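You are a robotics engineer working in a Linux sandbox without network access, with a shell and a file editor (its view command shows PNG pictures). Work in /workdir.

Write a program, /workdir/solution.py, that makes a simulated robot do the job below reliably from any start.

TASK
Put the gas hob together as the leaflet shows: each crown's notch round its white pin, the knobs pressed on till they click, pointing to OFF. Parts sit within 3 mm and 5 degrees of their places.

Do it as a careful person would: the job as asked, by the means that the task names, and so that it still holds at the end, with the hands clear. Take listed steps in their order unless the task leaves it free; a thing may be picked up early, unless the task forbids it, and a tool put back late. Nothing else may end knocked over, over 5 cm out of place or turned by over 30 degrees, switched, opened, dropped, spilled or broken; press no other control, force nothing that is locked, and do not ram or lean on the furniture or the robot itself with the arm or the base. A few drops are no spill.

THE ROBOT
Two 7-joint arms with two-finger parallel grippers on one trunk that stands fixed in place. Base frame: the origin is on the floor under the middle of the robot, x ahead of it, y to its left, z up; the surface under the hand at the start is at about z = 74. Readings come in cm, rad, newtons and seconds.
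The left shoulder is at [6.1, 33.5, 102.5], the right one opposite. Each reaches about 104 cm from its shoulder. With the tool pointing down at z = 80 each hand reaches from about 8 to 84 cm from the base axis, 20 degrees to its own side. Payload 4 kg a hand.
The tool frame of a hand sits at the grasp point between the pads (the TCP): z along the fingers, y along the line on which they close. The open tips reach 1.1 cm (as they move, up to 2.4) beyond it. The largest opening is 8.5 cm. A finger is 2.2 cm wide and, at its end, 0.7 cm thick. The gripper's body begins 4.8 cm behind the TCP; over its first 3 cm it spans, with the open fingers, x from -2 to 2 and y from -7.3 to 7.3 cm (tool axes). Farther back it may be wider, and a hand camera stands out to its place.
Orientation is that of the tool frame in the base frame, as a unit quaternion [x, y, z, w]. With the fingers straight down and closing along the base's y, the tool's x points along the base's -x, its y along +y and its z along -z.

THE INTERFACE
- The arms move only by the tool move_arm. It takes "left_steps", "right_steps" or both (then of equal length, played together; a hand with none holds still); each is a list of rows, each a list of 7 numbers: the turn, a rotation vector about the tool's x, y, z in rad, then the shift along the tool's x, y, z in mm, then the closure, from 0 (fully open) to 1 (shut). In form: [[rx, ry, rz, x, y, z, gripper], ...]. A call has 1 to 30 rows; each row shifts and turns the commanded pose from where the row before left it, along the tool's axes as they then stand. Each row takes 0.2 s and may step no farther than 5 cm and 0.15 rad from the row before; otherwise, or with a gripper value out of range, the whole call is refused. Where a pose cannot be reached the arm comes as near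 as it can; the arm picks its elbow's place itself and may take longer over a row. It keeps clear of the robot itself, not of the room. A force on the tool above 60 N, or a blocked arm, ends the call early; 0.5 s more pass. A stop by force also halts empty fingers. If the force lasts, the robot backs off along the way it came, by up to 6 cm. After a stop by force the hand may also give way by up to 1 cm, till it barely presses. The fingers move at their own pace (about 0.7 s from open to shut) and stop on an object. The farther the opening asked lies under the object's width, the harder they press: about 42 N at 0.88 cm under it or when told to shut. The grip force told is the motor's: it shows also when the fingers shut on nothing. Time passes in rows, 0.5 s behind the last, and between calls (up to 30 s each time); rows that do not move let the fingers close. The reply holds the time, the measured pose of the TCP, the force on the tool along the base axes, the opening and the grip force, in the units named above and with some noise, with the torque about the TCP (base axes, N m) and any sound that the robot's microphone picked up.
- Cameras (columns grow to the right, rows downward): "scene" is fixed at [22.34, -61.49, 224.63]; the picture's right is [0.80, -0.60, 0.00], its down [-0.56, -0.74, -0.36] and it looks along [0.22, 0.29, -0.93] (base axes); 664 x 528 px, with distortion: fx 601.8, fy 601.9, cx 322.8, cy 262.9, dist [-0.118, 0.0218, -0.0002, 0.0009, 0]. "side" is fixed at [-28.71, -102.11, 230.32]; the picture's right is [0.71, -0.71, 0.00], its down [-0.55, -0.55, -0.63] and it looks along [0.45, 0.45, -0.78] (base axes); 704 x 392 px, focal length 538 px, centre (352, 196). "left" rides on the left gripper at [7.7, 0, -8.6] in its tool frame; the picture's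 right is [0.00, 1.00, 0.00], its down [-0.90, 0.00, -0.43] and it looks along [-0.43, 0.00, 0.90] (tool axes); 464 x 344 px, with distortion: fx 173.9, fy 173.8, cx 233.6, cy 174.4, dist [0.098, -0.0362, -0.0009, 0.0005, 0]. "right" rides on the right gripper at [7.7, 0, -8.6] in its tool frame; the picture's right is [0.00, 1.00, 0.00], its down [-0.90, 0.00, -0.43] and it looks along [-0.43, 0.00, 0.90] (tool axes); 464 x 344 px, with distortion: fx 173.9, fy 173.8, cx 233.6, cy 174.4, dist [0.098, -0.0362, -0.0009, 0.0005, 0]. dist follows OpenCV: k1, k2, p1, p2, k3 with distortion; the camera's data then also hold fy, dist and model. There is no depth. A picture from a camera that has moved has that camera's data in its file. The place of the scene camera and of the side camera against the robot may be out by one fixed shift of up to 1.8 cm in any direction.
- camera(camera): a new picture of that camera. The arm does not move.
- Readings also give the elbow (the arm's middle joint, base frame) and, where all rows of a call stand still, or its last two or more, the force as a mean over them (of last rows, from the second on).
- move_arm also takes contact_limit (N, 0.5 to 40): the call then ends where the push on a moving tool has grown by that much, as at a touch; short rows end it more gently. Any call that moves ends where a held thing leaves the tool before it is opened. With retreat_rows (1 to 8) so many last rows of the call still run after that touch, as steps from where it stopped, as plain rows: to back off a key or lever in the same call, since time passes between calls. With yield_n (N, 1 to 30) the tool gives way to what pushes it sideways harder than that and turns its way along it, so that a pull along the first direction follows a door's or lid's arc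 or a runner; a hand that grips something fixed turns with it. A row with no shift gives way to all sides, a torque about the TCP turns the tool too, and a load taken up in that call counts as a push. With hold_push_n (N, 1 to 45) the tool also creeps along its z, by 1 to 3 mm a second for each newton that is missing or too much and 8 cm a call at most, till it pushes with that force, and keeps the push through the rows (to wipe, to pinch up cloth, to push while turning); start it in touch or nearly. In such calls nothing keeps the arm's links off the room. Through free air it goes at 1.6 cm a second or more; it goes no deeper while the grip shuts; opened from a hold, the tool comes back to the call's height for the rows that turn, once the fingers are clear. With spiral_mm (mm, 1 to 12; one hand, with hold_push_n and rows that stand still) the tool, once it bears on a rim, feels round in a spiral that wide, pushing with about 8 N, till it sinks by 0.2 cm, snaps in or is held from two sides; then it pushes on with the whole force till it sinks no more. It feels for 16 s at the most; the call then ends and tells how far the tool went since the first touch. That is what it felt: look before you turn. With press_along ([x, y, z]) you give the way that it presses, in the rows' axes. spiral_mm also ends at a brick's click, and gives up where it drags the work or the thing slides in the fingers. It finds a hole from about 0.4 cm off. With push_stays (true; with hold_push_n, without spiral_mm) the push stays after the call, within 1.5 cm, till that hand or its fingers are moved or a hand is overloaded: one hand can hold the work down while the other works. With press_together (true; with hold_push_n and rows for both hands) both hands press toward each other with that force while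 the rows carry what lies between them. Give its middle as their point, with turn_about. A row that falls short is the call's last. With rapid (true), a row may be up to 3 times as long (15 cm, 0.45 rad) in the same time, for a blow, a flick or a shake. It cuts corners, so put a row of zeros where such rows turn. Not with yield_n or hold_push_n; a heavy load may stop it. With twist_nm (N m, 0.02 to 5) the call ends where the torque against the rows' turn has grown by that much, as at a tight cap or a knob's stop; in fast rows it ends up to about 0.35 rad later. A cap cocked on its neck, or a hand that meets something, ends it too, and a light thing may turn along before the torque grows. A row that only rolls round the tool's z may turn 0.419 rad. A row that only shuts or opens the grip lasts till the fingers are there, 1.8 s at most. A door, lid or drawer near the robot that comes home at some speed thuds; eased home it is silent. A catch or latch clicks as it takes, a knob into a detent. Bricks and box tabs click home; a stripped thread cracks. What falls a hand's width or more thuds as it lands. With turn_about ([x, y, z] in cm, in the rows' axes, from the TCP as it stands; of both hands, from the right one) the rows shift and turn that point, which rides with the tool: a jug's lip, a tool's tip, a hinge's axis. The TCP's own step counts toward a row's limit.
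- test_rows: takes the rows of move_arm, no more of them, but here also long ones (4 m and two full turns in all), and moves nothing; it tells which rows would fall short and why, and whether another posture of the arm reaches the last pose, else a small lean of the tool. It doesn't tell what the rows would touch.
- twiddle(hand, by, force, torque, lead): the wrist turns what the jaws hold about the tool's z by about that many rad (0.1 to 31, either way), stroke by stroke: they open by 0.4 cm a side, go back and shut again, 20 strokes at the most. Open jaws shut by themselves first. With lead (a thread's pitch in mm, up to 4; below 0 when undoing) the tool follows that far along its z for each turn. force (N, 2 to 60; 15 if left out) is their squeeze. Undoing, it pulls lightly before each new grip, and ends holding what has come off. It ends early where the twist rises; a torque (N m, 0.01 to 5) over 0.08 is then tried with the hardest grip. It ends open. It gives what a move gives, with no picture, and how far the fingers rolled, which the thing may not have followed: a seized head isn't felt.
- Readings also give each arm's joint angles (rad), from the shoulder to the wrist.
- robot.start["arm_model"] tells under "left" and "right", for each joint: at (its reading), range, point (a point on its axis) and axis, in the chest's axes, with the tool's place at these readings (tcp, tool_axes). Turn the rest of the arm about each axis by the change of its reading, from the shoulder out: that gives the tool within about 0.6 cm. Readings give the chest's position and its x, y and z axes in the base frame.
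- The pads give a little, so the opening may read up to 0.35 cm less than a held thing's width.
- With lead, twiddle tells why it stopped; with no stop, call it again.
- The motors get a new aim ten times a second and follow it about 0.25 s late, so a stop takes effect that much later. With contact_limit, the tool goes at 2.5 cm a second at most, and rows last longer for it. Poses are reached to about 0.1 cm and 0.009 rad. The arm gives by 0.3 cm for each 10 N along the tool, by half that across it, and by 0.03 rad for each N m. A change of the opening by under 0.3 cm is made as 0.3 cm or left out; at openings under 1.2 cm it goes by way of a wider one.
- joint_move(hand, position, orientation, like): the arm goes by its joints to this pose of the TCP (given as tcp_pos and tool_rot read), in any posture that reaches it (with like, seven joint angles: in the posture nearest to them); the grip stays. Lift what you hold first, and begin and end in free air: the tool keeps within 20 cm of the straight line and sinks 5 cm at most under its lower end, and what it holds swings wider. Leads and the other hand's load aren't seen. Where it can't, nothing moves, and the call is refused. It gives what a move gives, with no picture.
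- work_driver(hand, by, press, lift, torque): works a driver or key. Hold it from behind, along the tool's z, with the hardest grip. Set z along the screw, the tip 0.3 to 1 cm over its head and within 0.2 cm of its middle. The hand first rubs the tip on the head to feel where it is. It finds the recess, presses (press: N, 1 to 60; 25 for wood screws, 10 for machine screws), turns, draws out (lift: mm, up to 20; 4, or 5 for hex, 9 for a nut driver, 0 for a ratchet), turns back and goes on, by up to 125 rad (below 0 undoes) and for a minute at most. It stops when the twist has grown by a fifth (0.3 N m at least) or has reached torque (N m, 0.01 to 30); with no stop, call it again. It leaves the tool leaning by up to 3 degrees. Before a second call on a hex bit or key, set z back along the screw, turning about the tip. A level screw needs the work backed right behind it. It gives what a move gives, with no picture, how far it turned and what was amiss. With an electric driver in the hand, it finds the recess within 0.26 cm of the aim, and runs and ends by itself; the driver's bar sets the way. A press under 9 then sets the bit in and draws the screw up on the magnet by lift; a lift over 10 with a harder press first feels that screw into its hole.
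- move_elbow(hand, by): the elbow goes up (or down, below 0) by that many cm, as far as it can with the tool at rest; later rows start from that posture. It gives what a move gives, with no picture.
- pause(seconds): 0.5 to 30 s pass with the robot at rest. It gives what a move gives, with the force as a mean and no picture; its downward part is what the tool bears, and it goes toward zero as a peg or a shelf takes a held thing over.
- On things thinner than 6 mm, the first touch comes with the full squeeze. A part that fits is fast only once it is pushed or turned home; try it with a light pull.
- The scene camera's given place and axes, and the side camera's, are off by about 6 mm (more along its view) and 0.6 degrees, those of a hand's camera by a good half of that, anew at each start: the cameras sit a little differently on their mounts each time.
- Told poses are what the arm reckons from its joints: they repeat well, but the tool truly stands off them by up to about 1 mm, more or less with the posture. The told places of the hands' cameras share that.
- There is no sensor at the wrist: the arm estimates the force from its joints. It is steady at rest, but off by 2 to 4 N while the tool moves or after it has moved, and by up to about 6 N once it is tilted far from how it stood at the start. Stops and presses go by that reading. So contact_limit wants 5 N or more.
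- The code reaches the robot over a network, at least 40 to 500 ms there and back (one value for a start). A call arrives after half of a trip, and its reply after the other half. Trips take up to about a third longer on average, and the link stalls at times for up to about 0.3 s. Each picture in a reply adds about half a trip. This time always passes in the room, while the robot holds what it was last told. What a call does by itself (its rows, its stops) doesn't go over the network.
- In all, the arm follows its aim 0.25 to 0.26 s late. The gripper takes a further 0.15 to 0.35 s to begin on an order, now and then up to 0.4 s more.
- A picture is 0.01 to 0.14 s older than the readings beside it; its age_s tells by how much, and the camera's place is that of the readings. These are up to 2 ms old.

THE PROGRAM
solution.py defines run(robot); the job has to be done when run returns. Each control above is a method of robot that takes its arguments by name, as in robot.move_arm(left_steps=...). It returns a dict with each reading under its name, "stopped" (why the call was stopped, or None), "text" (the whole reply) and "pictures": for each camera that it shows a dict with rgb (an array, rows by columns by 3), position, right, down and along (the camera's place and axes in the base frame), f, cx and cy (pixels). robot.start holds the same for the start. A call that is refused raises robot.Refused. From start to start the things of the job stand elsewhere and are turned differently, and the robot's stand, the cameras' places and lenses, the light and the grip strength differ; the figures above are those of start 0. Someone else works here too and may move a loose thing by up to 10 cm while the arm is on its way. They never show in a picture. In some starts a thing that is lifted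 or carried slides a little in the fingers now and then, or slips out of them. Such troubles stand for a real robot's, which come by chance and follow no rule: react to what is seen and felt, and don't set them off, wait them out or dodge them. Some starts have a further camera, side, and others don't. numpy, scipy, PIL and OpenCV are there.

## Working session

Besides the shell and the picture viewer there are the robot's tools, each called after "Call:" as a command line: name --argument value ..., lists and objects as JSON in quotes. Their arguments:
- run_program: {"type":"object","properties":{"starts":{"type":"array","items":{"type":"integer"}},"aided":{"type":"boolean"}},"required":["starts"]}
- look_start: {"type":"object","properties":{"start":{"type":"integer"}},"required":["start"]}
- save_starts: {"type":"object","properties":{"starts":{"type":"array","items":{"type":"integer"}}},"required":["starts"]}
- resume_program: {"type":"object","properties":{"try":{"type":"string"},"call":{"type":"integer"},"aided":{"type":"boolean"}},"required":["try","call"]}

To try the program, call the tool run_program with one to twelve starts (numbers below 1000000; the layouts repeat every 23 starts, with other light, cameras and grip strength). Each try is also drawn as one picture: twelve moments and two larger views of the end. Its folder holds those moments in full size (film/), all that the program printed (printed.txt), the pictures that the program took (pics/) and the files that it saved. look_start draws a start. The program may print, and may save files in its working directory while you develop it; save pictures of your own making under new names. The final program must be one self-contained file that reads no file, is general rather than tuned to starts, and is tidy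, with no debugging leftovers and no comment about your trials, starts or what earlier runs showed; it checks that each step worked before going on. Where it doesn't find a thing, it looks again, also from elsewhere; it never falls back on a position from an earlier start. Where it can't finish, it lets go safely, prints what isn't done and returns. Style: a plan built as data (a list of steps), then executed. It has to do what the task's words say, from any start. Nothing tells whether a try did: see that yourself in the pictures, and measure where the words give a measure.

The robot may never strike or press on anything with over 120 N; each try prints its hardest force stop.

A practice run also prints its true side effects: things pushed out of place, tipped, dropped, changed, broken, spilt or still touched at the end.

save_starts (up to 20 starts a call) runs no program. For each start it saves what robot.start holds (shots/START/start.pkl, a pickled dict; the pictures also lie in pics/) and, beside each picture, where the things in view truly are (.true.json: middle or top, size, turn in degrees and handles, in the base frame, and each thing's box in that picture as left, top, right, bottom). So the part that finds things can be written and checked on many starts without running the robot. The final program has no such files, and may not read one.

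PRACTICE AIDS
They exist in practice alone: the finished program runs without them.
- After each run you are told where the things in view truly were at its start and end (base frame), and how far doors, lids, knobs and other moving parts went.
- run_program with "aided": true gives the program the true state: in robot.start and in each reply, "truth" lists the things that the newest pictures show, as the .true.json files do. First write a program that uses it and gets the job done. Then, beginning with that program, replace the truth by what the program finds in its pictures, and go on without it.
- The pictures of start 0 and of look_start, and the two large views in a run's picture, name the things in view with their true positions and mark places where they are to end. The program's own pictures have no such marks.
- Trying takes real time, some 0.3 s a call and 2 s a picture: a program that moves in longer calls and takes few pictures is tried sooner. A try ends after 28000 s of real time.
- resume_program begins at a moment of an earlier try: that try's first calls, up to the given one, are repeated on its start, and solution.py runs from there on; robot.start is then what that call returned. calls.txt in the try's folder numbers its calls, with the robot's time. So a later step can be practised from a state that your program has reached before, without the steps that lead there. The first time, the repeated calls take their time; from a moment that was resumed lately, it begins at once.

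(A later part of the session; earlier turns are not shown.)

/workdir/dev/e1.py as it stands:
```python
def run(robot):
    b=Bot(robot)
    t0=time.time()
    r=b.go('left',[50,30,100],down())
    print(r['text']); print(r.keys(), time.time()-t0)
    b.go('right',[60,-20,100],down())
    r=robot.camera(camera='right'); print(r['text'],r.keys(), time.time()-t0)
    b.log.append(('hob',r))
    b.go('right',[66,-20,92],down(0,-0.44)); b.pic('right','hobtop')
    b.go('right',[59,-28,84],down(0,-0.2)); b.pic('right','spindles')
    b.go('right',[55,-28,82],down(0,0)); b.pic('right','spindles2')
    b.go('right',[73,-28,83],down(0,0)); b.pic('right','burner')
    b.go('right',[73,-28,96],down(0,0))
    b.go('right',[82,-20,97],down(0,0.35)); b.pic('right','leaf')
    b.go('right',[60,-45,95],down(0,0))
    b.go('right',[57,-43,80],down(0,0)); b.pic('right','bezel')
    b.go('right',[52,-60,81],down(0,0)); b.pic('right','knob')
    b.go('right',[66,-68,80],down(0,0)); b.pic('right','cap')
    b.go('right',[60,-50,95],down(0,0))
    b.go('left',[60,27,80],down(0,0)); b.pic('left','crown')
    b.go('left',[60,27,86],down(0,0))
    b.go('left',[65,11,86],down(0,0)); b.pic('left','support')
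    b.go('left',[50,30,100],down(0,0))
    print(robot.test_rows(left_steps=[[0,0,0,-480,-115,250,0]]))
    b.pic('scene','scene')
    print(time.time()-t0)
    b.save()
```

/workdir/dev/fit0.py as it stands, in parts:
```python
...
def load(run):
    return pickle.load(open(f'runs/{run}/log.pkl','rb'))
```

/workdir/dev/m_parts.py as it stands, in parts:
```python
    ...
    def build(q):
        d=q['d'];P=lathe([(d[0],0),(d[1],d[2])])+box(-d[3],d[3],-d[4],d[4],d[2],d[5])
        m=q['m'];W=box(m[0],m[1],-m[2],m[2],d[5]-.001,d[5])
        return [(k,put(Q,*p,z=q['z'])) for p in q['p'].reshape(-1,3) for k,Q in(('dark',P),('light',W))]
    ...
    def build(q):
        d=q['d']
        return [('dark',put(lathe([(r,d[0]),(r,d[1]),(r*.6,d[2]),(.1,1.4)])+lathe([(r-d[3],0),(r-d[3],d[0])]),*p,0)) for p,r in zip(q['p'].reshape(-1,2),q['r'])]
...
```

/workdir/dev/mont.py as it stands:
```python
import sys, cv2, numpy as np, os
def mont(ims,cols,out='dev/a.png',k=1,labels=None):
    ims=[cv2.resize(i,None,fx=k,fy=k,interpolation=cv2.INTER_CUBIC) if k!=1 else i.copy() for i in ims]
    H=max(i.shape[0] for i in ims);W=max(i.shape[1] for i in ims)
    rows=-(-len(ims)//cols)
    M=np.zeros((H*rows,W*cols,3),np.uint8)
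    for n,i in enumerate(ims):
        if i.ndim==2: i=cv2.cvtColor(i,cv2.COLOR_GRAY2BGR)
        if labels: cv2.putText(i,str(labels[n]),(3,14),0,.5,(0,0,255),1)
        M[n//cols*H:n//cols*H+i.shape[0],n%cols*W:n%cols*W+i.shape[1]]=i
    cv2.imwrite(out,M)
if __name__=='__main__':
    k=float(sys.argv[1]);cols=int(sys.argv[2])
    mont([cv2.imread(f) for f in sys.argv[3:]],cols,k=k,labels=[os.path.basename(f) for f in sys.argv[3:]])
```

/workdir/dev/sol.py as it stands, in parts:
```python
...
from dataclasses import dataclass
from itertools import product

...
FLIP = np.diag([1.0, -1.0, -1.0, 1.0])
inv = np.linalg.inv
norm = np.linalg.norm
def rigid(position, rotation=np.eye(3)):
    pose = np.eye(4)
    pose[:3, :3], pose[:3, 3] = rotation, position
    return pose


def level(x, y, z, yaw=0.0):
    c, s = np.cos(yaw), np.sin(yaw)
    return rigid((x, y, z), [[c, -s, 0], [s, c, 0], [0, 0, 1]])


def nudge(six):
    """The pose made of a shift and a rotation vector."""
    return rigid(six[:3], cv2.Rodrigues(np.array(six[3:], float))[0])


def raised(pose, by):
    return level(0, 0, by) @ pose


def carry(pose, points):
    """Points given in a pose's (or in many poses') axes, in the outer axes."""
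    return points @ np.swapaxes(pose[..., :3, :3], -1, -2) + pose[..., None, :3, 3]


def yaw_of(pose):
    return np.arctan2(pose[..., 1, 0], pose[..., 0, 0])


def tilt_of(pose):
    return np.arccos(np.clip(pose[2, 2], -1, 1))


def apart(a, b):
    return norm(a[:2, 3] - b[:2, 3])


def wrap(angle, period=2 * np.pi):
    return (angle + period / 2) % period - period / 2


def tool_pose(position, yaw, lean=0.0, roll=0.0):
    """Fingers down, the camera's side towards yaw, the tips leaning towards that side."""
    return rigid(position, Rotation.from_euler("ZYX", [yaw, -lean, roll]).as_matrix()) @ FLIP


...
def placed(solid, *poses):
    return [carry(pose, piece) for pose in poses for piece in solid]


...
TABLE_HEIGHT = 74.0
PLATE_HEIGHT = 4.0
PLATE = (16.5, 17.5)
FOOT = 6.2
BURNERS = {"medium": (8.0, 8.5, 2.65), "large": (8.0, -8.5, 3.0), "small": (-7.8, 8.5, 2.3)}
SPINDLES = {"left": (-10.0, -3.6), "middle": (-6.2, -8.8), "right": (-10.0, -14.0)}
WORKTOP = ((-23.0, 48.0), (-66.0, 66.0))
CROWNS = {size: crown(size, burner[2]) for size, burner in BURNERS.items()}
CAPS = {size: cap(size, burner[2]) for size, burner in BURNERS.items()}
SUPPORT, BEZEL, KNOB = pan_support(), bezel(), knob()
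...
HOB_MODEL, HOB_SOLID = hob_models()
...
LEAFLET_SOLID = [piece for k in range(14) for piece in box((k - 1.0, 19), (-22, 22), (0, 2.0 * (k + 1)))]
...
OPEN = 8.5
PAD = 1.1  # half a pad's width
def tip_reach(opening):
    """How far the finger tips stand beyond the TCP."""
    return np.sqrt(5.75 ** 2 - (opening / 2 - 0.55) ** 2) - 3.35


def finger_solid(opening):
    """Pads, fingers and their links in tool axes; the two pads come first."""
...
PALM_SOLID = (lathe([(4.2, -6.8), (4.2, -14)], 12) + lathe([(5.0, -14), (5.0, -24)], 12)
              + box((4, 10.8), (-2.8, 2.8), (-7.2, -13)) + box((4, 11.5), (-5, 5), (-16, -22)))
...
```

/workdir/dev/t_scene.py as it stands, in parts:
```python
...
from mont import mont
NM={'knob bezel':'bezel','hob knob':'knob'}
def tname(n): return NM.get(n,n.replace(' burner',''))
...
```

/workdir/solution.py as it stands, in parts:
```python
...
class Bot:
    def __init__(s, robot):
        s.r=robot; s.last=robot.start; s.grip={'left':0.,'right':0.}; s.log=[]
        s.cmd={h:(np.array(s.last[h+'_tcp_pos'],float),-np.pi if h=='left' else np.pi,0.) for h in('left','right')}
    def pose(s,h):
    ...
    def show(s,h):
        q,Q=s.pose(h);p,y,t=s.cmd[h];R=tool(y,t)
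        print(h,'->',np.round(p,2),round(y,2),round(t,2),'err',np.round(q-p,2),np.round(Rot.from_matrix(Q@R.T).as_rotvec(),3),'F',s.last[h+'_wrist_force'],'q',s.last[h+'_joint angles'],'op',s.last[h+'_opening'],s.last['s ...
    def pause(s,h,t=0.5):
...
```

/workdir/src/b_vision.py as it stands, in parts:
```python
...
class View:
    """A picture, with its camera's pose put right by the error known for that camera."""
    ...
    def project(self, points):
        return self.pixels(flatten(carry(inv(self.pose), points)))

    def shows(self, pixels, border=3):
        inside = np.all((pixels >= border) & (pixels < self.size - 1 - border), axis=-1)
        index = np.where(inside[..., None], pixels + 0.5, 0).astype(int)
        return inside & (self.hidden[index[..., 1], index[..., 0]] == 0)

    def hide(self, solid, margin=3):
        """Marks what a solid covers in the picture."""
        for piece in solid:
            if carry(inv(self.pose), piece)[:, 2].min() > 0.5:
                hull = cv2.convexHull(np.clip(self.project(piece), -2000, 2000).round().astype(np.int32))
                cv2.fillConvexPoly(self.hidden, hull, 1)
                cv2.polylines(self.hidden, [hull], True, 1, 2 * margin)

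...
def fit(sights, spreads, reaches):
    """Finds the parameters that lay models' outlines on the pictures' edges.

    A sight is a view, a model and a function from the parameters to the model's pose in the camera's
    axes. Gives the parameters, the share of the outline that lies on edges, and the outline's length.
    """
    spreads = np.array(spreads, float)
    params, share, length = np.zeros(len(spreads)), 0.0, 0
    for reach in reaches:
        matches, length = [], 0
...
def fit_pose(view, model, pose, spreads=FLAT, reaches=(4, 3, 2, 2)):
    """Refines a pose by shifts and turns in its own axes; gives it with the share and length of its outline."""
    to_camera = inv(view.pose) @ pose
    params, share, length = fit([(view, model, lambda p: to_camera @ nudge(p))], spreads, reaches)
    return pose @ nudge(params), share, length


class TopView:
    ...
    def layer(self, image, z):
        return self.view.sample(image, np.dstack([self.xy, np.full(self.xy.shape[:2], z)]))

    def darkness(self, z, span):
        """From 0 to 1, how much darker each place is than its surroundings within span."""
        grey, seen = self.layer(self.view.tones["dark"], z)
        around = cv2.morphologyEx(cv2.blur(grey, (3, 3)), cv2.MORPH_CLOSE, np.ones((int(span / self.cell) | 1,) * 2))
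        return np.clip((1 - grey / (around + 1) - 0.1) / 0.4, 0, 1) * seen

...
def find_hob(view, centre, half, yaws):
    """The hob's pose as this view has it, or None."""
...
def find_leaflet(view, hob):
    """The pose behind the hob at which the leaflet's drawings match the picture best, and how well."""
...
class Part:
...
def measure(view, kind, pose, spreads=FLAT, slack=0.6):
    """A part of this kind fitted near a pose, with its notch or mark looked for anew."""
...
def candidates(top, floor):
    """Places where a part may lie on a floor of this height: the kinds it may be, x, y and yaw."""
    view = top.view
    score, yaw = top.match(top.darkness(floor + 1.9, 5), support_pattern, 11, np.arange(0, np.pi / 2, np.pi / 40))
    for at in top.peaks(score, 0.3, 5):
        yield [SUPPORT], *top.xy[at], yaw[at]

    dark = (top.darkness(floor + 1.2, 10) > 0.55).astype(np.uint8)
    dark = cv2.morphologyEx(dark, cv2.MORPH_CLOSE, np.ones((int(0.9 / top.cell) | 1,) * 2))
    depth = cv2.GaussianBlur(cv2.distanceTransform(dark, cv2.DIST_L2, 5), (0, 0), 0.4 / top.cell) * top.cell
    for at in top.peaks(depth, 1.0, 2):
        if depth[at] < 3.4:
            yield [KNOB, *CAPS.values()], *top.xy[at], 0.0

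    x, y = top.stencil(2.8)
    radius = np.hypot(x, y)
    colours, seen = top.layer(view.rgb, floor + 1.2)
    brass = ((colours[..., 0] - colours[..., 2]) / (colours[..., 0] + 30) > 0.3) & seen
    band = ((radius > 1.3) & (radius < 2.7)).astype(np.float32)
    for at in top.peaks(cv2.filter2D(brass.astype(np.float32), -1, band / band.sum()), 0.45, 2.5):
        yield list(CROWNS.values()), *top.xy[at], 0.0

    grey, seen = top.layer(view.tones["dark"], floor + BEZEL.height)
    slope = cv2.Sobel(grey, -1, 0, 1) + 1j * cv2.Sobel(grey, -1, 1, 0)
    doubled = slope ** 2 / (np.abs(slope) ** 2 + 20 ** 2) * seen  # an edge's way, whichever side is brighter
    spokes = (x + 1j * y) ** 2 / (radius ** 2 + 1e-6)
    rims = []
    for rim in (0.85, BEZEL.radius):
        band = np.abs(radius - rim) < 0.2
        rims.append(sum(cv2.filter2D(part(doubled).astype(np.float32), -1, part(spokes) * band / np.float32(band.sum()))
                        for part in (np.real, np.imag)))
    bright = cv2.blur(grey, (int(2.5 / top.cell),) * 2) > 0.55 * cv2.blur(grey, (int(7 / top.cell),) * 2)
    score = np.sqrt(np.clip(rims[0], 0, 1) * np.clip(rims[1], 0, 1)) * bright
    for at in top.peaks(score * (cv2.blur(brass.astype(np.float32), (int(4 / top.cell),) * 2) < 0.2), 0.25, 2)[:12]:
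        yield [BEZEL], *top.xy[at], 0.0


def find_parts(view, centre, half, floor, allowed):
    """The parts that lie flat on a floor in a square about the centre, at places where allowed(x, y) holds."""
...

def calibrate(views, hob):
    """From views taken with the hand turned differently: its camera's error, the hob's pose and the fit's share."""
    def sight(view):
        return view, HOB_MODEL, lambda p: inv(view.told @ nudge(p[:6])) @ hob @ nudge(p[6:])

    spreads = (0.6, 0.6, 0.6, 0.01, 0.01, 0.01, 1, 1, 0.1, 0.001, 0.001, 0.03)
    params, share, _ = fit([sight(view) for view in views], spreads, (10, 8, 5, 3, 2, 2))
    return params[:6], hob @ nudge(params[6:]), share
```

```bash
cd /workdir; cat > src/c_motion.py <<'E'


# --------------------------------------------------------------------------------------- motion


class Trouble(Exception):
    """Something did not go as it should."""


def cloud(solid, step):
    """Points on a solid's edges and across it, about a step apart."""
    points = []
    for piece in solid:
        shares = np.linspace(0, 1, int(norm(np.ptp(piece, axis=0)) / step) + 2)[:, None, None, None]
        between = (piece[:, None] * shares + piece * (1 - shares)).reshape(-1, 3)
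        points += [piece, between[np.unique((between / step).round(), axis=0, return_index=True)[1]]]
    return np.concatenate(points)


@cache
def hand_points(opening):
    fingers = finger_solid(opening)
    return np.concatenate([cloud(fingers[:4], 0.6), cloud(fingers[4:], 1.5), cloud(PALM_SOLID, 3.0)])


class Ground:
    """A map of how high things stand on a floor about the hob."""

    CELL, HALF = 0.2, 90

    def __init__(self, hob, solid, floor):
        self.corner = hob[:2, 3] - self.HALF
        heights = np.full((round(2 * self.HALF / self.CELL),) * 2, floor, np.float32)
        for piece in sorted(solid, key=lambda piece: piece[:, 2].max()):
            if piece[:, 2].max() > floor:
                corners = ((piece[:, :2] - self.corner)[:, ::-1] / self.CELL * 8).round().astype(np.int32)
                cv2.fillConvexPoly(heights, cv2.convexHull(corners), piece[:, 2].max(), shift=3)
        self.widened = {0: heights}

    def height(self, points, margin):
        """The greatest height within a margin of each point."""
        if margin not in self.widened:
            disc = cv2.getStructuringElement(cv2.MORPH_ELLIPSE, (2 * round(margin / self.CELL) + 1,) * 2)
            self.widened[margin] = cv2.dilate(self.widened[0], disc)
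        index = np.clip((points[..., :2] - self.corner) / self.CELL + 0.5, 0, len(self.widened[0]) - 1).astype(int)
        return self.widened[margin][index[..., 0], index[..., 1]]

    def gap(self, points, margin):
        return (points[..., 2] - self.height(points, margin)).min(-1)

    def crowding(self, points):
        """For each set of points a cost that grows as things stand nearer, and is endless where they touch."""
        return sum(np.where(self.gap(points, margin) < -0.2, cost, 0.0)
                   for margin, cost in ((0, np.inf), (0.2, 3.0), (0.4, 1.0), (0.8, 0.3), (1.4, 0.1)))


class Arm:
    UPPER, FORE, HAND = 42.1, 31.4, 30.95
    STILL = [0.0] * 6

    def __init__(self, robot, side):
        self.robot, self.side, self.sign = robot, side, 1 if side == "left" else -1
        chest = rigid(robot.start["chest position"], np.transpose(robot.start["chest axes"]))
        self.shoulder = carry(chest, np.array(robot.start["arm_model"][side]["point"]))[1]
        self.rest = tool_pose(self.shoulder + (16, 24.5 * self.sign, 1.5), 0.0)
        self.read(robot.start)
        self.mount = inv(self.pose) @ View(robot.start["pictures"][side]).told
        self.camera_error = np.zeros(6)
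        self.closure = 0.0
        self.held = None  # the part between the fingers, its pose in tool axes

    def read(self, reply):
        self.reply = reply
        rotation = Rotation.from_quat(reply[f"{self.side}_tool_rot"]).as_matrix()
        self.pose = rigid(reply[f"{self.side}_tcp_pos"], rotation)
        self.opening = reply[f"{self.side}_opening"]
        self.roll = reply[f"{self.side}_joint angles"][6]

    def solid(self):
        return placed(finger_solid(np.clip(self.opening, 0, OPEN)) + PALM_SOLID, self.pose)

    def look(self):
        view = View(self.robot.camera(camera=self.side)["pictures"][self.side], self.camera_error)
        self.pose = view.told @ inv(self.mount)
        view.hide(self.solid(), 3 if self.camera_error.any() else 10)
        return view

    def wrist(self, poses):
        return poses[..., :3, 3] - self.HAND * poses[..., :3, 2] - self.shoulder

    def azimuth(self, poses):
        wrist = self.wrist(poses)
        return np.arctan2(wrist[..., 1], wrist[..., 0])

    def strain(self, poses):
        """For each tool pose a cost that grows towards the joints' limits, and is endless out of reach."""
        wrist = self.wrist(poses)
        span, azimuth = norm(wrist, axis=-1), self.azimuth(poses)
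        at_wrist = (span ** 2 + self.FORE ** 2 - self.UPPER ** 2) / (2 * span * self.FORE)
        slope = np.arcsin(wrist[..., 2] / span) - np.arccos(np.clip(at_wrist, -1, 1))
        forearm = np.stack([np.cos(slope) * np.cos(azimuth), np.cos(slope) * np.sin(azimuth), np.sin(slope)], -1)
        bend = np.arccos(np.clip((forearm * poses[..., :3, 2]).sum(-1), -1, 1))
        turn = np.abs(wrap(yaw_of(poses) - azimuth))
        cost = (0.05 * turn ** 2 + np.maximum(turn - 2.2, 0) + 0.1 * np.maximum(span - 68, 0)
                + 2 * np.maximum(0.3 - bend, 0) + 2 * np.maximum(bend - 1.7, 0))
        return np.where((span < 72) & (span > 27) & (bend < 1.87) & (turn < 2.5), cost, np.inf)

    def figures(self, pose, turn=0.0):
        """A pose as the wrist's x and y, the TCP's z, yaw, lean and roll; the yaw lies near the azimuth plus turn."""
        yaw, pitch, roll = Rotation.from_matrix((pose @ FLIP)[:3, :3]).as_euler("ZYX")
        near = self.azimuth(pose) + turn
        return np.array([*self.wrist(pose)[:2], pose[2, 3], near + wrap(yaw - near), -pitch, roll])

    def between(self, start, goal, shares):
        """Poses on the way on which the wrist goes straight and the hand turns within its range."""
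        figures = start + np.outer(shares, goal - start)
        poses = np.array([tool_pose((0, 0, z), *angles) for _, _, z, *angles in figures])
        poses[:, :2, 3] = figures[:, :2] - self.wrist(poses)[:, :2]
        return poses

    def here(self):
        return self.figures(self.pose, -self.sign * self.roll)

    def leg(self, start, goal, pace):
        """Rows from start to goal of at most pace each, easing in and out."""
        shares = np.linspace(0, 1, 21)
        steps = self.differences(self.between(start, goal, shares))
        effort = np.cumsum([0, *np.maximum(norm(steps[:, 3:], axis=1) / 10 / pace, norm(steps[:, :3], axis=1) / 0.13)])
        count = int(effort[-1]) + (3 if effort[-1] > 1 else 1)
        if count > 28:
            return self.leg(start, (start + goal) / 2, pace) + self.leg((start + goal) / 2, goal, pace)
        speeds = np.minimum(3, np.minimum(np.arange(count), np.arange(count)[::-1]) + 1)
        marks = np.interp(np.cumsum(speeds) / speeds.sum() * effort[-1], effort + 1e-9 * shares, shares)
        return [self.differences(self.between(start, goal, [0, *marks[:-1], 1])).tolist()]

    @staticmethod
    def differences(poses):
        steps = inv(poses[:-1]) @ poses[1:]
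        return np.c_[Rotation.from_matrix(steps[:, :3, :3]).as_rotvec(), 10 * steps[:, :3, 3]]

    def send(self, rows, **options):
        steps = [[*row, self.closure] for row in rows]
        self.read(self.robot.move_arm(**{f"{self.side}_steps": steps}, **options))
        return self.reply["stopped"]

    def follow(self, stations, pace):
        """Goes through free air by stations given as figures, and checks that the hand has come to the last."""
        calls = [[]]
        for start, goal in zip([self.here(), *stations], stations):
            if np.abs(goal - start).max() > 1e-4:
                for rows in self.leg(start, goal, pace):
                    if len(calls[-1]) + len(rows) > 28:
                        calls.append([])
                    calls[-1] += rows
        calls[-1] += [self.STILL]
        for rows in calls:
            if self.send(rows):
                raise Trouble(f"the {self.side} hand was stopped on its way")
        miss = np.abs(self.here() - stations[-1])
        if miss[2] > 1.5 or miss[:2].max() > 2.5 or miss[3:].max() > 0.1:
            raise Trouble(f"the {self.side} hand fell short")

    def move(self, goal, pace=2.0):
        """A short straight move through free air."""
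        self.follow([self.figures(goal, self.here()[3] - self.azimuth(self.pose))], pace)

    def settle(self, goal):
        """Comes to a pose near by as exactly as the arm can."""
        for _ in range(2):
            miss = self.differences(np.array([self.pose, goal]))[0]
            if norm(miss[:3]) > 0.01 or norm(miss[3:]) > 0.6:
                self.move(goal)

    def travel(self, goal, ground, hub):
        """Rises, crosses no higher than the ground demands, and comes straight down to the goal."""
        points = np.concatenate([hand_points(round(min(self.opening, OPEN))), hand_points(0)])
        if self.held:
            points = np.concatenate([points, cloud(self.held.solid(), 1.5)])
        start, end = self.here(), self.figures(goal)
        routes = [[start, end]]
        for share in (0.25, 0.5, 0.75):
            _, _, z, *angles = middle = start + share * (end - start)
            x, y = self.between(middle, middle, [0])[0, :2, 3]
            drawn_in = tool_pose((min(x, hub), y, z), *angles)
            routes.append([start, self.figures(drawn_in, middle[3] - self.azimuth(drawn_in)), end])

        def least_height(route):
            poses = np.concatenate([self.between(a, b, np.linspace(0, 1, 25)) for a, b in zip(route, route[1:])])
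            return (poses[:, 2, 3] - ground.gap(carry(poses, points), 1.6)).max() + 1.2

        height, route = min(((least_height(route), route) for route in routes), key=lambda r: r[0] + len(r[1]))
        above = [np.array([*station[:2], max(station[2], height), *station[3:]]) for station in route]
        self.follow([*above, end], 3.0 if self.held else 4.5)

    def set_opening(self, opening):
        self.closure = float(np.clip(1 - opening / OPEN, 0, 1))
        self.send([self.STILL])

    def lower(self, by, limit):
        """Goes straight down, slowly at the end; tells whether a touch has ended it."""
        slow = min(by, 0.9)
        count = int(np.ceil((by - slow) / 0.5))
        steps = [(by - slow) / max(count, 1)] * count + [slow / 6] * 6
        down = -self.pose[2, :3]
        return bool(self.send([[0, 0, 0, *(10 * step * down)] for step in steps], contact_limit=limit))

    def press(self, force, rows, **options):
        """Pushes straight down with a force for some rows' time."""
        self.send([self.STILL] * rows, hold_push_n=force, press_along=(-self.pose[2, :3]).tolist(), **options)
E
cat > src/d_job.py <<'E'


# ---------------------------------------------------------------------------------------- holds


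@dataclass(eq=False)
class Hold:
    """A way to have a part between the fingers."""
    tool: np.ndarray  # the tool's pose in the part's axes
    width: float
    slack: float  # how much wider the fingers stand before and after
    cost: float
    final: bool  # whether the part can be seated in this hold


def holds_at(point, yaws, width, slack, final=True, cost=0.0):
    """Holds whose pads reach down to a point, at each of some yaws and at many leans."""
    holds = []
    for yaw, lean in product(yaws, np.radians([0, 10, 20, 30, 40, 50, -10, -20])):
        tips = level(*point, yaw) @ tool_pose((PAD * np.sin(lean), 0, PAD * abs(np.sin(lean))), 0, lean)
        tool = tips @ level(0, 0, -tip_reach(width))
        holds.append(Hold(tool, width, slack, cost + 4 * lean ** 2 + 0.5 * abs(lean), final))
    return holds


@cache
def holds_of(kind):
    width = 2 * kind.radius
    if kind.family == "crown":
        return holds_at((0, 0, 0.3), np.radians([*range(-45, 46, 15), *range(135, 226, 15)]), width, 1.2)
    if kind.family == "cap":
        return holds_at((0, 0, 0.4), [0], width, 1.2)
    if kind is BEZEL:
        return holds_at((0, 0, 0.2), [0], width, 1.2)
    if kind is SUPPORT:
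        return holds_at((3, 0, 3.5), [0, np.pi], 0.64, 1.4)
    return (holds_at((0, 0, 1.68), [0, np.pi], 0.96, 1.4)
            + holds_at((0, 0, 0.25), np.radians(range(0, 360, 30)), width, 1.2, final=False, cost=0.3))


def best_tools(arm, kind, pose, ground):
    """For each hold of a kind: what it costs an arm at a part in this pose, and the best tool pose for it."""
    holds = holds_of(kind)
    turns = np.array([level(0, 0, 0, yaw) for yaw in np.arange(0, 2 * np.pi - 0.01, kind.period or np.pi / 12)])
    tools = pose @ turns @ np.array([hold.tool for hold in holds])[:, None]
    costs = arm.strain(tools) + arm.strain(raised(tools, 8))
    for hold, tool, cost in zip(holds, tools, costs):
        usable = np.isfinite(cost)
        points = np.concatenate([hand_points(hold.width), hand_points(hold.width + hold.slack)])
        cost[usable] += ground.crowding(carry(tool[usable], points))
    return costs.min(1), tools[np.arange(len(holds)), costs.argmin(1)]


@dataclass
class Transfer:
    cost: float
    arm: Arm
    hold: Hold
    pick: np.ndarray  # the tool's poses
    put: np.ndarray
    final: bool

    @property
    def goal(self):
        return self.put @ inv(self.hold.tool)


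def best_transfer(kind, picks, puts, final):
    """The cheapest way for one of the arms, given best_tools for each arm at both ends."""
    holds = holds_of(kind)
    own = np.array([hold.cost if hold.final or not final else np.inf for hold in holds])
    transfers = []
    for arm in picks:
        costs = picks[arm][0] + puts[arm][0] + own
        best = np.argmin(costs)
        transfers.append(Transfer(costs[best], arm, holds[best], picks[arm][1][best], puts[arm][1][best], final))
    return min(transfers, key=lambda transfer: transfer.cost)


# ----------------------------------------------------------------------------------------- plan


@dataclass(frozen=True)
class Step:
    kind: Kind
    place: str
    seat: tuple  # x, y, z and yaw in the hob's axes
    push: float = 0.0  # the force with which it is pressed home till it clicks

    def __str__(self):
        return f"{self.kind.name} on the {self.place}"


PLAN = [
    *[Step(CROWNS[size], f"{size} burner", (x, y, 0.6, np.pi)) for size, (x, y, _) in BURNERS.items()],
    *[Step(CAPS[size], f"{size} burner", (x, y, 1.66, 0.0)) for size, (x, y, _) in BURNERS.items()],
    *[Step(SUPPORT, f"{size} burner", (x, y, 0.0, 0.0)) for size, (x, y, _) in BURNERS.items()],
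    *[Step(BEZEL, f"{name} spindle", (x, y, 0.0, 0.0)) for name, (x, y) in SPINDLES.items()],
    *[Step(KNOB, f"{name} spindle", (x, y, 0.9, 0.0), push=45.0) for name, (x, y) in SPINDLES.items()],
]


# ------------------------------------------------------------------------------------------ job


class Job:
    def __init__(self, robot):
        self.robot = robot
        self.arms = [Arm(robot, side) for side in ("left", "right")]
        self.hob = self.leaflet = None
        self.scene_errors = {}
        self.loose = []
        self.seated = {}

    # What stands where

    def seat(self, step):
        return self.hob @ level(*step.seat)

    def table(self):
        return self.hob[2, 3] - PLATE_HEIGHT

    def ground(self, without=None, floor=0.0):
        solid = placed(HOB_SOLID, self.hob) + placed(LEAFLET_SOLID, self.leaflet)
        for part in [*self.loose, *self.seated.values()]:
            if part is not without:
                solid += part.solid()
        return Ground(self.hob, solid, self.table() + floor)

    def on_hob(self, x, y, margin=0.0):
        return np.all(np.abs(carry(inv(self.hob), np.array([[x, y, 0]]))[0, :2]) < np.array(PLATE) + margin)

    def on_table(self, x, y, margin=0.0):
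        u, v, _ = carry(inv(self.hob), np.array([[x, y, 0]]))[0]
        inside = all(low + margin < value < high - margin for value, (low, high) in zip((u, v), WORKTOP))
        return inside and not self.on_hob(x, y, margin)

    def on_plate(self, x, y):
        """Whether a place on the hob is off the burners and off the seated parts."""
        u, v, _ = carry(inv(self.hob), np.array([[x, y, 0]]))[0]
        taken = [*BURNERS.values(), *[(*step.seat[:2], 1.5) for step in self.seated]]
        return self.on_hob(x, y) and all(np.hypot(u - a, v - b) > radius + 1 for a, b, radius in taken)

    def take_in(self, view, centre, half):
        """Brings the list of loose parts up to date with what a view shows about a centre."""
        view.hide(placed(LEAFLET_SOLID, self.leaflet))
        found = find_parts(view, centre, half, self.table(), self.on_table)
        if self.on_hob(*centre, half):
            found += find_parts(view, self.hob[:2, 3], 22, self.hob[2, 3], self.on_plate)
        found = [part for part in found if sum(step.kind is part.kind for step in self.seated) < part.kind.count]

        def gone(part):
            corners = np.concatenate(part.solid())
            in_sight = view.shows(view.project(corners)).all() and np.abs(corners[:, :2] - centre).max() < half
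            return in_sight or any(apart(part.pose, other.pose) < 3 for other in found)

        self.loose = [part for part in self.loose if not gone(part)] + found
        return found

    def park(self, *arms):
        for arm in arms:
            if apart(arm.pose, arm.rest) > 3:
                self.travel(arm, arm.rest)

    def travel(self, arm, goal):
        if goal is not arm.rest:
            self.park(*[other for other in self.arms if other is not arm])
        arm.travel(goal, self.ground(floor=SUPPORT.height), self.hob[0, 3])

    def vantage(self, point, arms, distance=17.0, yaws=np.radians(range(-180, 180, 15))):
        """The arm and the tool pose from which a hand's camera looks best down on a point."""
        leans, yaws = [grid.ravel() for grid in np.meshgrid((0.25, 0.4, 0.55, 0.7, 0.85), yaws)]
        camera_to_point = distance * np.array([-0.25, 0, 0.97])
        ground = self.ground(floor=SUPPORT.height)
        options = []
        for arm in arms:
            back = level(*-(arm.mount[:3, 3] + camera_to_point))
            tools = np.array([tool_pose(point, yaw, lean) @ back for yaw, lean in zip(yaws, leans)])
            tools[:, 2, 3] += np.maximum(1.2 - ground.gap(carry(tools, hand_points(OPEN)), 1.6), 0)
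            costs = (arm.strain(tools) + 3 * leans ** 2 + 0.1 * (tools[:, 2, 3] - point[2])
                     + 0.003 * norm(tools[:, :2, 3] - arm.pose[:2, 3], axis=1) + 0.4 * (apart(arm.pose, arm.rest) < 3))
            options.append((costs.min(), arm, tools[costs.argmin()]))
        cost, arm, tool = min(options, key=lambda option: option[0])
        if not np.isfinite(cost):
            raise Trouble("no hand can look at that place")
        return arm, tool

    def look_at(self, point, arms=None, **options):
        arm, tool = self.vantage(point, arms or self.arms, **options)
        arm.closure = 0.0
        self.travel(arm, tool)
        return arm.look()

    def fixed_view(self, name):
        picture = self.robot.camera(camera=name)["pictures"][name]
        view = View(picture)
        view.pose = self.scene_errors.get(name, np.eye(4)) @ view.pose
        for arm in self.arms:
            view.hide(arm.solid())
        return view

    def set_up(self):
        """Finds the hob and the leaflet, and puts the cameras right by the hob."""
        for arm in self.arms:
            arm.follow([arm.figures(arm.rest)], 4.5)
        view = self.fixed_view("scene")
        self.hob = seen = find_hob(view, (65, 0), 55, np.radians(range(-180, 180, 5)))
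        if seen is None:
            raise Trouble("the hob is not in sight")
        self.hob = level(*seen[:2, 3], TABLE_HEIGHT + PLATE_HEIGHT, yaw_of(seen))
        view.pose = self.hob @ inv(seen) @ view.pose
        self.leaflet, _ = find_leaflet(view, self.hob)
        leaflet_on_hob = inv(self.hob) @ self.leaflet
        hobs = [self.calibrate(arm) for arm in self.arms]
        self.hob = level(*np.mean([hob[:3, 3] for hob in hobs], axis=0), yaw_of(hobs[0] + hobs[1]))
        self.leaflet = self.hob @ leaflet_on_hob
        self.scene_errors["scene"] = self.hob @ inv(seen)
        view.pose = self.scene_errors["scene"] @ view.told
        self.take_in(view, self.hob[:2, 3], 70)

    def calibrate(self, arm):
        """Looks at the hob with the hand turned four ways; gives the hob's pose as this arm has it."""
        towards = arm.shoulder[:2] - self.hob[:2, 3]
        azimuth = np.arctan2(*-towards[::-1])
        views = []
        for turn, lean, back in ((1.6, 0.0, 9), (0.0, 0.05, 12), (0.0, 0.5, 3), (-1.6, 0.0, 9)):
            place = self.hob[:2, 3] + back * towards / norm(towards)
            self.travel(arm, tool_pose((*place, self.hob[2, 3] + 11), azimuth + turn * arm.sign, lean))
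            views.append(arm.look())
        rough = find_hob(views[2], self.hob[:2, 3], 27, yaw_of(self.hob) + np.array([-0.04, 0, 0.04]))
        start = self.hob if rough is None else level(*rough[:2, 3], self.hob[2, 3], yaw_of(rough))
        arm.camera_error, hob, share = calibrate(views, start)
        if share < 0.6:
            raise Trouble(f"the {arm.side} hand's camera does not show the hob as it should")
        return hob

    # Finding a part

    def locate(self, kind):
        """A loose part of this kind, measured from right above."""
        for _ in range(8):
            known = [part for part in self.loose if part.kind is kind]
            if not known:
                self.search(kind)
                continue
            guess = max(known, key=lambda part: part.pose[1, 3])
            point = guess.pose[:3, 3] + (0, 0, kind.height)
            view = self.look_at(point, distance=20.0 if kind is SUPPORT else 16.0)
            self.loose.remove(guess)
            for part in self.take_in(view, point[:2], 16):
                if part.kind is kind and apart(part.pose, guess.pose) < 3:
                    return part
        raise Trouble(f"no {kind.name} is to be found")

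    def search(self, kind):
        self.park(*self.arms)
        self.take_in(self.fixed_view("scene"), self.hob[:2, 3], 70)

    # Moving a part

    def choose(self, part, step):
        """The next transfer of a part: to its seat if that goes well, else to a free spot from which it does."""
        kind, ground = part.kind, self.ground(without=part)

        def at(pose):
            return {arm: best_tools(arm, kind, pose, ground) for arm in self.arms}

        picks, puts = at(part.pose), at(self.seat(step))
        best = best_transfer(kind, picks, puts, True)
        least = best.cost - 2.0
        if least > 1.0:
            for spot, yaw in product(self.free_spots(kind, ground), np.arange(0, kind.period or 0.1, np.pi / 4)):
                there = at(level(*spot, yaw))
                first = best_transfer(kind, picks, there, False)
                cost = first.cost + best_transfer(kind, there, puts, True).cost
                if cost < least:
                    best, least = first, cost
        if not np.isfinite(best.cost):
            raise Trouble(f"the {kind.name} can't be gripped where it lies")
        return best

    def free_spots(self, kind, ground):
        """A few places on the table or the plate, near the robot and well apart, with room for a part and fingers."""
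        room = 1.42 * kind.radius + 0.6 if kind is SUPPORT else kind.radius + 1.8
        grid = carry(self.hob, np.array(list(product(np.arange(-16, 12, 1.0), np.arange(-50, 51, 1.0), [0]))))
        grid[:, 2] = ground.height(grid, 0)
        grid = grid[ground.height(grid, room) < grid[:, 2] + 0.05]
        free = [spot for spot in grid if spot[2] < self.hob[2, 3] + 0.05
                and (self.on_table(*spot[:2], room) or self.on_hob(*spot[:2], -room))]
        spots = []
        for spot in sorted(free, key=lambda spot: np.hypot(spot[0], 0.7 * spot[1])):
            if len(spots) < 7 and all(norm(spot - other) > 9 for other in spots):
                spots.append(spot)
        return spots

    def pick(self, part, transfer):
        arm, hold, kind = transfer.arm, transfer.hold, part.kind
        in_hand = inv(transfer.pick) @ part.pose
        hover = max(self.table() + SUPPORT.height, part.pose[2, 3] + kind.height) + 0.8
        rise = hover - carry(transfer.pick, hand_points(hold.width))[:, 2].min()
        arm.closure = 0.0
        self.travel(arm, raised(transfer.pick, rise))
        view = arm.look()
        pose, share, _ = fit_pose(view, kind.model, part.pose, (0.3, 0.3, 0.05, 1e-4, 1e-4, 0.03), (6, 4, 2, 2))
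        if share < 0.5 or apart(pose, part.pose) > 0.5:
            self.take_in(view, part.pose[:2, 3], 16)
            raise Trouble(f"the {kind.name} is no longer where it was")
        grasp = level(*(pose[:3, 3] - part.pose[:3, 3])) @ transfer.pick
        arm.set_opening(hold.width + hold.slack)
        arm.settle(raised(grasp, rise))
        if arm.lower(arm.pose[2, 3] - grasp[2, 3], 8.0) and arm.pose[2, 3] > grasp[2, 3] + 0.25:
            arm.move(raised(grasp, rise))
            raise Trouble(f"the fingers met something beside the {kind.name}")
        arm.set_opening(0)
        if abs(arm.opening + 0.1 - hold.width) > 0.4:
            arm.set_opening(hold.width + hold.slack)
            arm.move(raised(grasp, rise))
            raise Trouble(f"the fingers did not close on the {kind.name} as they should")
        in_hand = inv(arm.pose) @ pose
        in_hand[1, 3] = (inv(transfer.pick) @ part.pose)[1, 3]
        arm.held = Part(kind, in_hand)
        self.loose.remove(part)

    def regard(self, arm):
        """Measures the held part in the fingers; gives the hob's pose as the same picture has it."""
        view = arm.look()
        kind = arm.held.kind
        to_camera = inv(view.pose) @ arm.pose
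        params, share, length = fit([(view, kind.model, lambda p: to_camera @ nudge(p) @ arm.held.pose)],
                                    (0.3, 0.05, 0.2, 0.005, 0.05, 0.01), (8, 5, 3, 2, 2))
        arm.held = Part(kind, nudge(params) @ arm.held.pose, share)
        view.hide(placed(arm.held.solid(), arm.pose))
        for part in self.seated.values():
            view.hide(part.solid())
        hob, share, length = fit_pose(view, HOB_MODEL, self.hob, (0.1, 0.1, 0.03, 1e-4, 1e-4, 0.002), (3, 2, 2))
        return hob if share > 0.5 else self.hob

    def put(self, transfer, step):
        arm, hold, kind = transfer.arm, transfer.hold, step.kind
        on_hob = inv(self.hob) @ transfer.goal
        rise = kind.entry + 0.7 if transfer.final else 1.5
        self.travel(arm, raised(transfer.goal @ inv(arm.held.pose), rise))
        goal = self.regard(arm) @ on_hob
        tool = goal @ inv(arm.held.pose)
        arm.settle(raised(tool, rise))
        arm.lower(arm.pose[2, 3] - tool[2, 3] + 0.2, 6.0)
        if transfer.final and step.push:
            arm.press(step.push, 10)
        rests = arm.pose @ arm.held.pose
        arm.set_opening(hold.width + hold.slack)
        arm.held = None
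        arm.move(raised(arm.pose, 3))
        return Part(kind, rests)

    def inspect(self, step, arm):
        seat = self.seat(step)
        view = self.look_at(seat[:3, 3] + (0, 0, step.kind.height), [arm], distance=20.0 if step.kind is SUPPORT else 16.0)
        return measure(view, step.kind, seat, (0.3, 0.3, 0.1, 0.03, 0.03, 0.1))

    def do(self, step):
        for _ in range(6):
            try:
                part = self.locate(step.kind)
                transfer = self.choose(part, step)
                self.pick(part, transfer)
                part = self.put(transfer, step)
                if transfer.final:
                    self.seated[step] = Part(step.kind, self.seat(step))
                    self.inspect(step, transfer.arm)
                    return
                self.loose.append(part)
            except Trouble as trouble:
                print(f"{step}: {trouble}")
        raise Trouble(f"the {step} could not be done")


def run(robot):
    job = Job(robot)
    try:
        job.set_up()
        for step in PLAN:
            job.do(step)
    except Trouble as trouble:
        print(f"Stopped: {trouble}.")
    job.park(*job.arms)
E
sed -i 's/^from itertools import product/from functools import cache\nfrom itertools import product/' src/a_models.py
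python3 - <<'E'
s=open('/workdir/src/a_models.py').read()
s=s.replace('''BURNERS = {"medium": (8.0, 8.5, 2.65), "large": (8.0, -8.5, 3.0), "small": (-7.8, 8.5, 2.3)}''','''BURNERS = {"medium": (8.0, 8.5, 2.65), "small": (-7.8, 8.5, 2.3), "large": (8.0, -8.5, 3.0)}''')
open('/workdir/src/a_models.py','w').write(s)
s=open('/workdir/src/b_vision.py').read()
s=s.replace('''    dark = (top.darkness(floor + 1.2, 10) > 0.55).astype(np.uint8)
''','''    colours, seen = top.layer(view.rgb, floor + 1.2)
    brass = ((colours[..., 0] - colours[..., 2]) / (colours[..., 0] + 30) > 0.3) & seen
    brassy = cv2.blur(brass.astype(np.float32), (int(4 / top.cell),) * 2) > 0.2

    dark = (top.darkness(floor + 1.2, 10) > 0.55).astype(np.uint8)
''').replace('''        if depth[at] < 3.4:
''','''        if depth[at] < 3.4 and not brassy[at]:
''').replace('''    radius = np.hypot(x, y)
    colours, seen = top.layer(view.rgb, floor + 1.2)
    brass = ((colours[..., 0] - colours[..., 2]) / (colours[..., 0] + 30) > 0.3) & seen
''','''    radius = np.hypot(x, y)
''').replace('''score * (cv2.blur(brass.astype(np.float32), (int(4 / top.cell),) * 2) < 0.2), 0.25''','''score * ~brassy, 0.25''')
open('/workdir/src/b_vision.py','w').write(s)
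E
cat > dev/harness.py <<'E'


# ------------------------------------------------------------------ development harness
import pickle as _pickle, time as _time, traceback as _tb, os as _os
np.set_printoptions(precision=3, suppress=True, linewidth=220)
_REPLAY = None   # (path, number of calls)
_LOG = open("trace.txt", "w")
def _p(*a):
    print(*a, file=_LOG, flush=True)
class _Rec:
    def __init__(s, robot):
        s.r = robot; s.Refused = robot.Refused; s.calls = []; s.old = []; s.start = robot.start; s.truth = None; s.t = 0
        if _REPLAY:
            s.start, s.old = _pickle.load(open(_REPLAY[0], "rb")); s.old = s.old[:_REPLAY[1]]
    def __getattr__(s, name):
        def f(**kw):
            n = len(s.calls)
            if n < len(s.old):
                assert s.old[n][0] == name, (n, name, s.old[n][0])
                r = s.old[n][2]
            else:
                r = getattr(s.r, name)(**kw)
            s.calls.append((name, kw, r))
            s.t = r.get("t", s.t)
            if r.get("truth"): s.truth = r["truth"]
            if name == "camera": _p(f"  #{n+1} camera", kw["camera"], "pic", sum(c[0] == "camera" for c in s.calls))
            else:
                h = "left" if "left_steps" in kw or kw.get("hand") == "left" else "right"
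                extra = [l for l in r["text"].split("\n") if not l.startswith(("t:", "left_", "right_", "chest", "truth"))]
                _p(f"  #{n+1} {name} {h} n={len(kw.get(h+'_steps', []))}", {k: v for k, v in kw.items() if not k.endswith("steps") and k != "press_along"} or "", "t", r.get("t"), r.get(h+"_tcp_pos"), "F", r.get(h+"_wrist_force"), "op", r.get(h+"_opening"), r.get(h+"_grip_force"), "q", np.round(r.get(h+"_joint angles", 0), 2).tolist(), r["stopped"] or "", " | ".join(extra)[:300])
            return r
        return f
_NM = {"knob bezel": "bezel", "hob knob": "knob"}
def _vs(rec, kind, pose):
    c = [x for x in rec.truth or [] if _NM.get(x["name"], x["name"].replace(" burner", "")) == kind.name]
    if not c: return "(no truth)"
    mid = (pose @ level(0, 0, kind.height / 2))[:3, 3]
    x = min(c, key=lambda x: norm(x["centre"] - mid))
    off = {"crown": -90, "knob": 90}.get(kind.family, 0)
    dy = np.degrees(wrap(yaw_of(pose) - np.radians(x["yaw"] + off), kind.period)).round(1) if kind.period else ""
    return f"truth {x['centre']} yaw {x['yaw']} tilt {x['tilt']} ERR {(mid - x['centre']).round(2)} dyaw {dy}"
def _fmt(x):
    if isinstance(x, Part): return f"<{x.kind.name} {x.pose[:3,3].round(2)} yaw {np.degrees(yaw_of(x.pose)):.1f} tilt {np.degrees(tilt_of(x.pose)):.1f} s {x.share:.2f}>"
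    if isinstance(x, Transfer): return f"<{x.arm.side} cost {x.cost:.2f} final {x.final} w {x.hold.width} lean {np.degrees(np.arcsin(x.pick[2,0])):.0f} pick {x.pick[:3,3].round(1)} yaw {np.degrees(yaw_of(x.pick)):.0f} put {x.put[:3,3].round(1)} yaw {np.degrees(yaw_of(x.put)):.0f}>"
    if isinstance(x, Arm): return x.side
    if isinstance(x, Kind): return x.name
    if isinstance(x, View): return "view"
    if isinstance(x, (list, tuple)): return "[" + ", ".join(map(_fmt, x)) + "]"
    if isinstance(x, np.ndarray) and x.shape == (4, 4): return f"({x[:3,3].round(2)} yaw {np.degrees(yaw_of(x)):.2f})"
    return str(x)
def _trace(name):
    old = getattr(Job, name)
    def f(self, *a, **k):
        _p(f"> {name}", *map(_fmt, a)); t = _time.process_time()
        try: r = old(self, *a, **k)
        except Trouble as e:
            _p(f"! {name}: {e}"); raise
        more = ""
        if isinstance(r, Part): more = _vs(self.robot, r.kind, r.pose)
        if name == "calibrate": more = a[0].camera_error
        if name == "regard" and a[0].held:
            w = a[0].pose @ a[0].held.pose
            more = f"held {_fmt(Part(a[0].held.kind, w, a[0].held.share))} in hand {a[0].held.pose[:3,3]} " + _vs(self.robot, a[0].held.kind, w)
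        _p(f"< {name}", _fmt(r) if r is not None else "", more, f"cpu {_time.process_time()-t:.1f}")
        if name == "do": print(f"{a[0]} t={self.robot.t} calls={len(self.robot.calls)}")
        return r
    setattr(Job, name, f)
for _n in "set_up calibrate take_in locate search choose pick regard put inspect do seat_part let_go recover examine".split():
    if hasattr(Job, _n): _trace(_n)
_run = run
def run(robot):
    rec = _Rec(robot)
    try: _run(rec)
    except BaseException:
        _tb.print_exc(); _tb.print_exc(file=_LOG)
    finally:
        _pickle.dump((rec.start, rec.calls), open("rec.pkl", "wb")); _LOG.flush()
E
cat > dev/build.sh <<'E'
#!/bin/bash
# usage: dev/build.sh [clean | extra python line]
cd /workdir
cat src/a_models.py src/b_vision.py src/c_motion.py src/d_job.py > dev/sol.py
if [ "$1" = clean ]; then cp dev/sol.py solution.py; else cat dev/sol.py dev/harness.py > solution.py; echo "$1" >> solution.py; fi
python3 -m py_compile solution.py
E
chmod +x dev/build.sh; dev/build.sh; python3 dev/t_scene.py scene 2>&1 | cut -c1-330
```

```text
0 leaf [28.   9.5] -0.07 0.7 err 0.15 minshare 0.77 miss [('small crown', [49.3, 34.1])] false [('small cap', [59.0, 37.0], 0.57)] [0.6 0.4 0.9]
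1 leaf [ 27.5 -10.5] 0.03 0.7 err 0.3 minshare 0.67 miss [] false [('bezel', [50.0, 34.0], 0.56), ('knob', [56.0, 42.0], 0.55)] [0.5 0.4 0.8]
2 leaf [27.  6.] 0.05 0.71 err 0.43 minshare 0.73 miss [('large crown', [45.9, 36.4])] false [('bezel', [43.0, 30.0], 0.77), ('small cap', [49.0, 40.0], 0.57), ('bezel', [47.0, -18.0], 0.56)] [0.5 0.3 0.9]
3 leaf [22.5  3. ] 0.14 0.69 err 0.17 minshare 0.91 miss [] false [('medium cap', [45.0, 26.0], 0.66)] [0.5 0.4 1. ]
4 leaf [29. -5.] 0.02 0.71 err 0.18 minshare 0.77 miss [] false [('bezel', [56.0, 16.0], 0.56)] [0.5 0.3 1. ]
5 leaf [25.5 -3. ] 0.0 0.69 err 0.32 minshare 0.81 miss [] false [] [0.5 0.3 1. ]
6 leaf [27.  10.5] 0.05 0.71 err 0.26 minshare 0.67 miss [('medium cap', [59.3, -31.7])] false [('bezel', [84.0, 30.0], 0.62), ('bezel', [44.0, 22.0], 0.6)] [0.5 0.4 0.8]
7 leaf [29.5 -4. ] 0.02 0.7 err 0.39 minshare 0.75 miss [('bezel', [52.8, 45.4])] false [('bezel', [87.0, 25.0], 0.6)] [0.5 0.4 1. ]
8 leaf [27.   2.5] -0.11 0.69 err 0.58 minshare 0.58 miss [('knob', [61.5, -29.1])] false [('small cap', [44.0, -19.0], 0.57)] [0.5 0.3 0.8]
9 leaf [27.5 -6.5] -0.01 0.7 err 0.31 minshare 0.67 miss [] false [('bezel', [46.0, -16.0], 0.65), ('bezel', [48.0, 39.0], 0.65)] [0.5 0.3 0.9]
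10 leaf [27.5  2. ] -0.09 0.7 err 0.21 minshare 0.75 miss [] false [('bezel', [52.0, 48.0], 0.56)] [0.5 0.4 0.9]
11 no hob
12 leaf [26. -8.] 0.21 0.7 err 0.41 minshare 0.94 miss [] false [] [0.5 0.4 0.8]
13 leaf [28.5  2.5] 0.02 0.7 err 0.34 minshare 0.87 miss [] false [] [0.5 0.4 1. ]
14 leaf [24.  1.] -0.02 0.7 err 0.25 minshare 0.71 miss [] false [('bezel', [49.0, 28.0], 0.57)] [0.5 0.4 1. ]
15 leaf [25.5 -4.5] 0.03 0.69 err 0.26 minshare 0.88 miss [] false [('medium cap', [46.0, -17.0], 0.61)] [0.5 0.3 1.1]
16 leaf [29.5  7. ] -0.02 0.7 err 0.22 minshare 0.81 miss [] false [('bezel', [44.0, 27.0], 0.71), ('bezel', [52.0, 22.0], 0.69), ('bezel', [62.0, 21.0], 0.58), ('large cap', [45.0, 34.0], 0.58), ('small cap', [51.0, 37.0], 0.57)] [0.5 0.4 1.1]
17 leaf [23.5 -1.5] -0.02 0.7 err 0.23 minshare 0.68 miss [('bezel', [63.7, 49.7])] false [('medium cap', [46.0, 55.0], 0.67)] [0.5 0.4 1.1]
18 leaf [29. -4.] 0.02 0.7 err 0.39 minshare 0.81 miss [] false [('bezel', [46.0, -11.0], 0.65), ('bezel', [81.0, -28.0], 0.58), ('knob', [57.0, 56.0], 0.56)] [0.5 0.4 0.9]
19 leaf [27.5 -8. ] 0.12 0.7 err 0.38 minshare 0.87 miss [('pan support', [53.5, 26.3])] false [('large cap', [82.0, 38.0], 0.63)] [0.5 0.3 1. ]
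20 leaf [28.  1.] -0.07 0.69 err 0.25 minshare 0.91 miss [] false [] [0.5 0.3 1. ]
21 leaf [26.5 -2. ] -0.19 0.7 err 0.17 minshare 0.88 miss [] false [] [0.5 0.4 1. ]
22 leaf [27.   4.5] 0.07 0.7 err 0.32 minshare 0.73 miss [('knob', [55.4, -28.9])] false [] [0.6 0.5 1. ]
```

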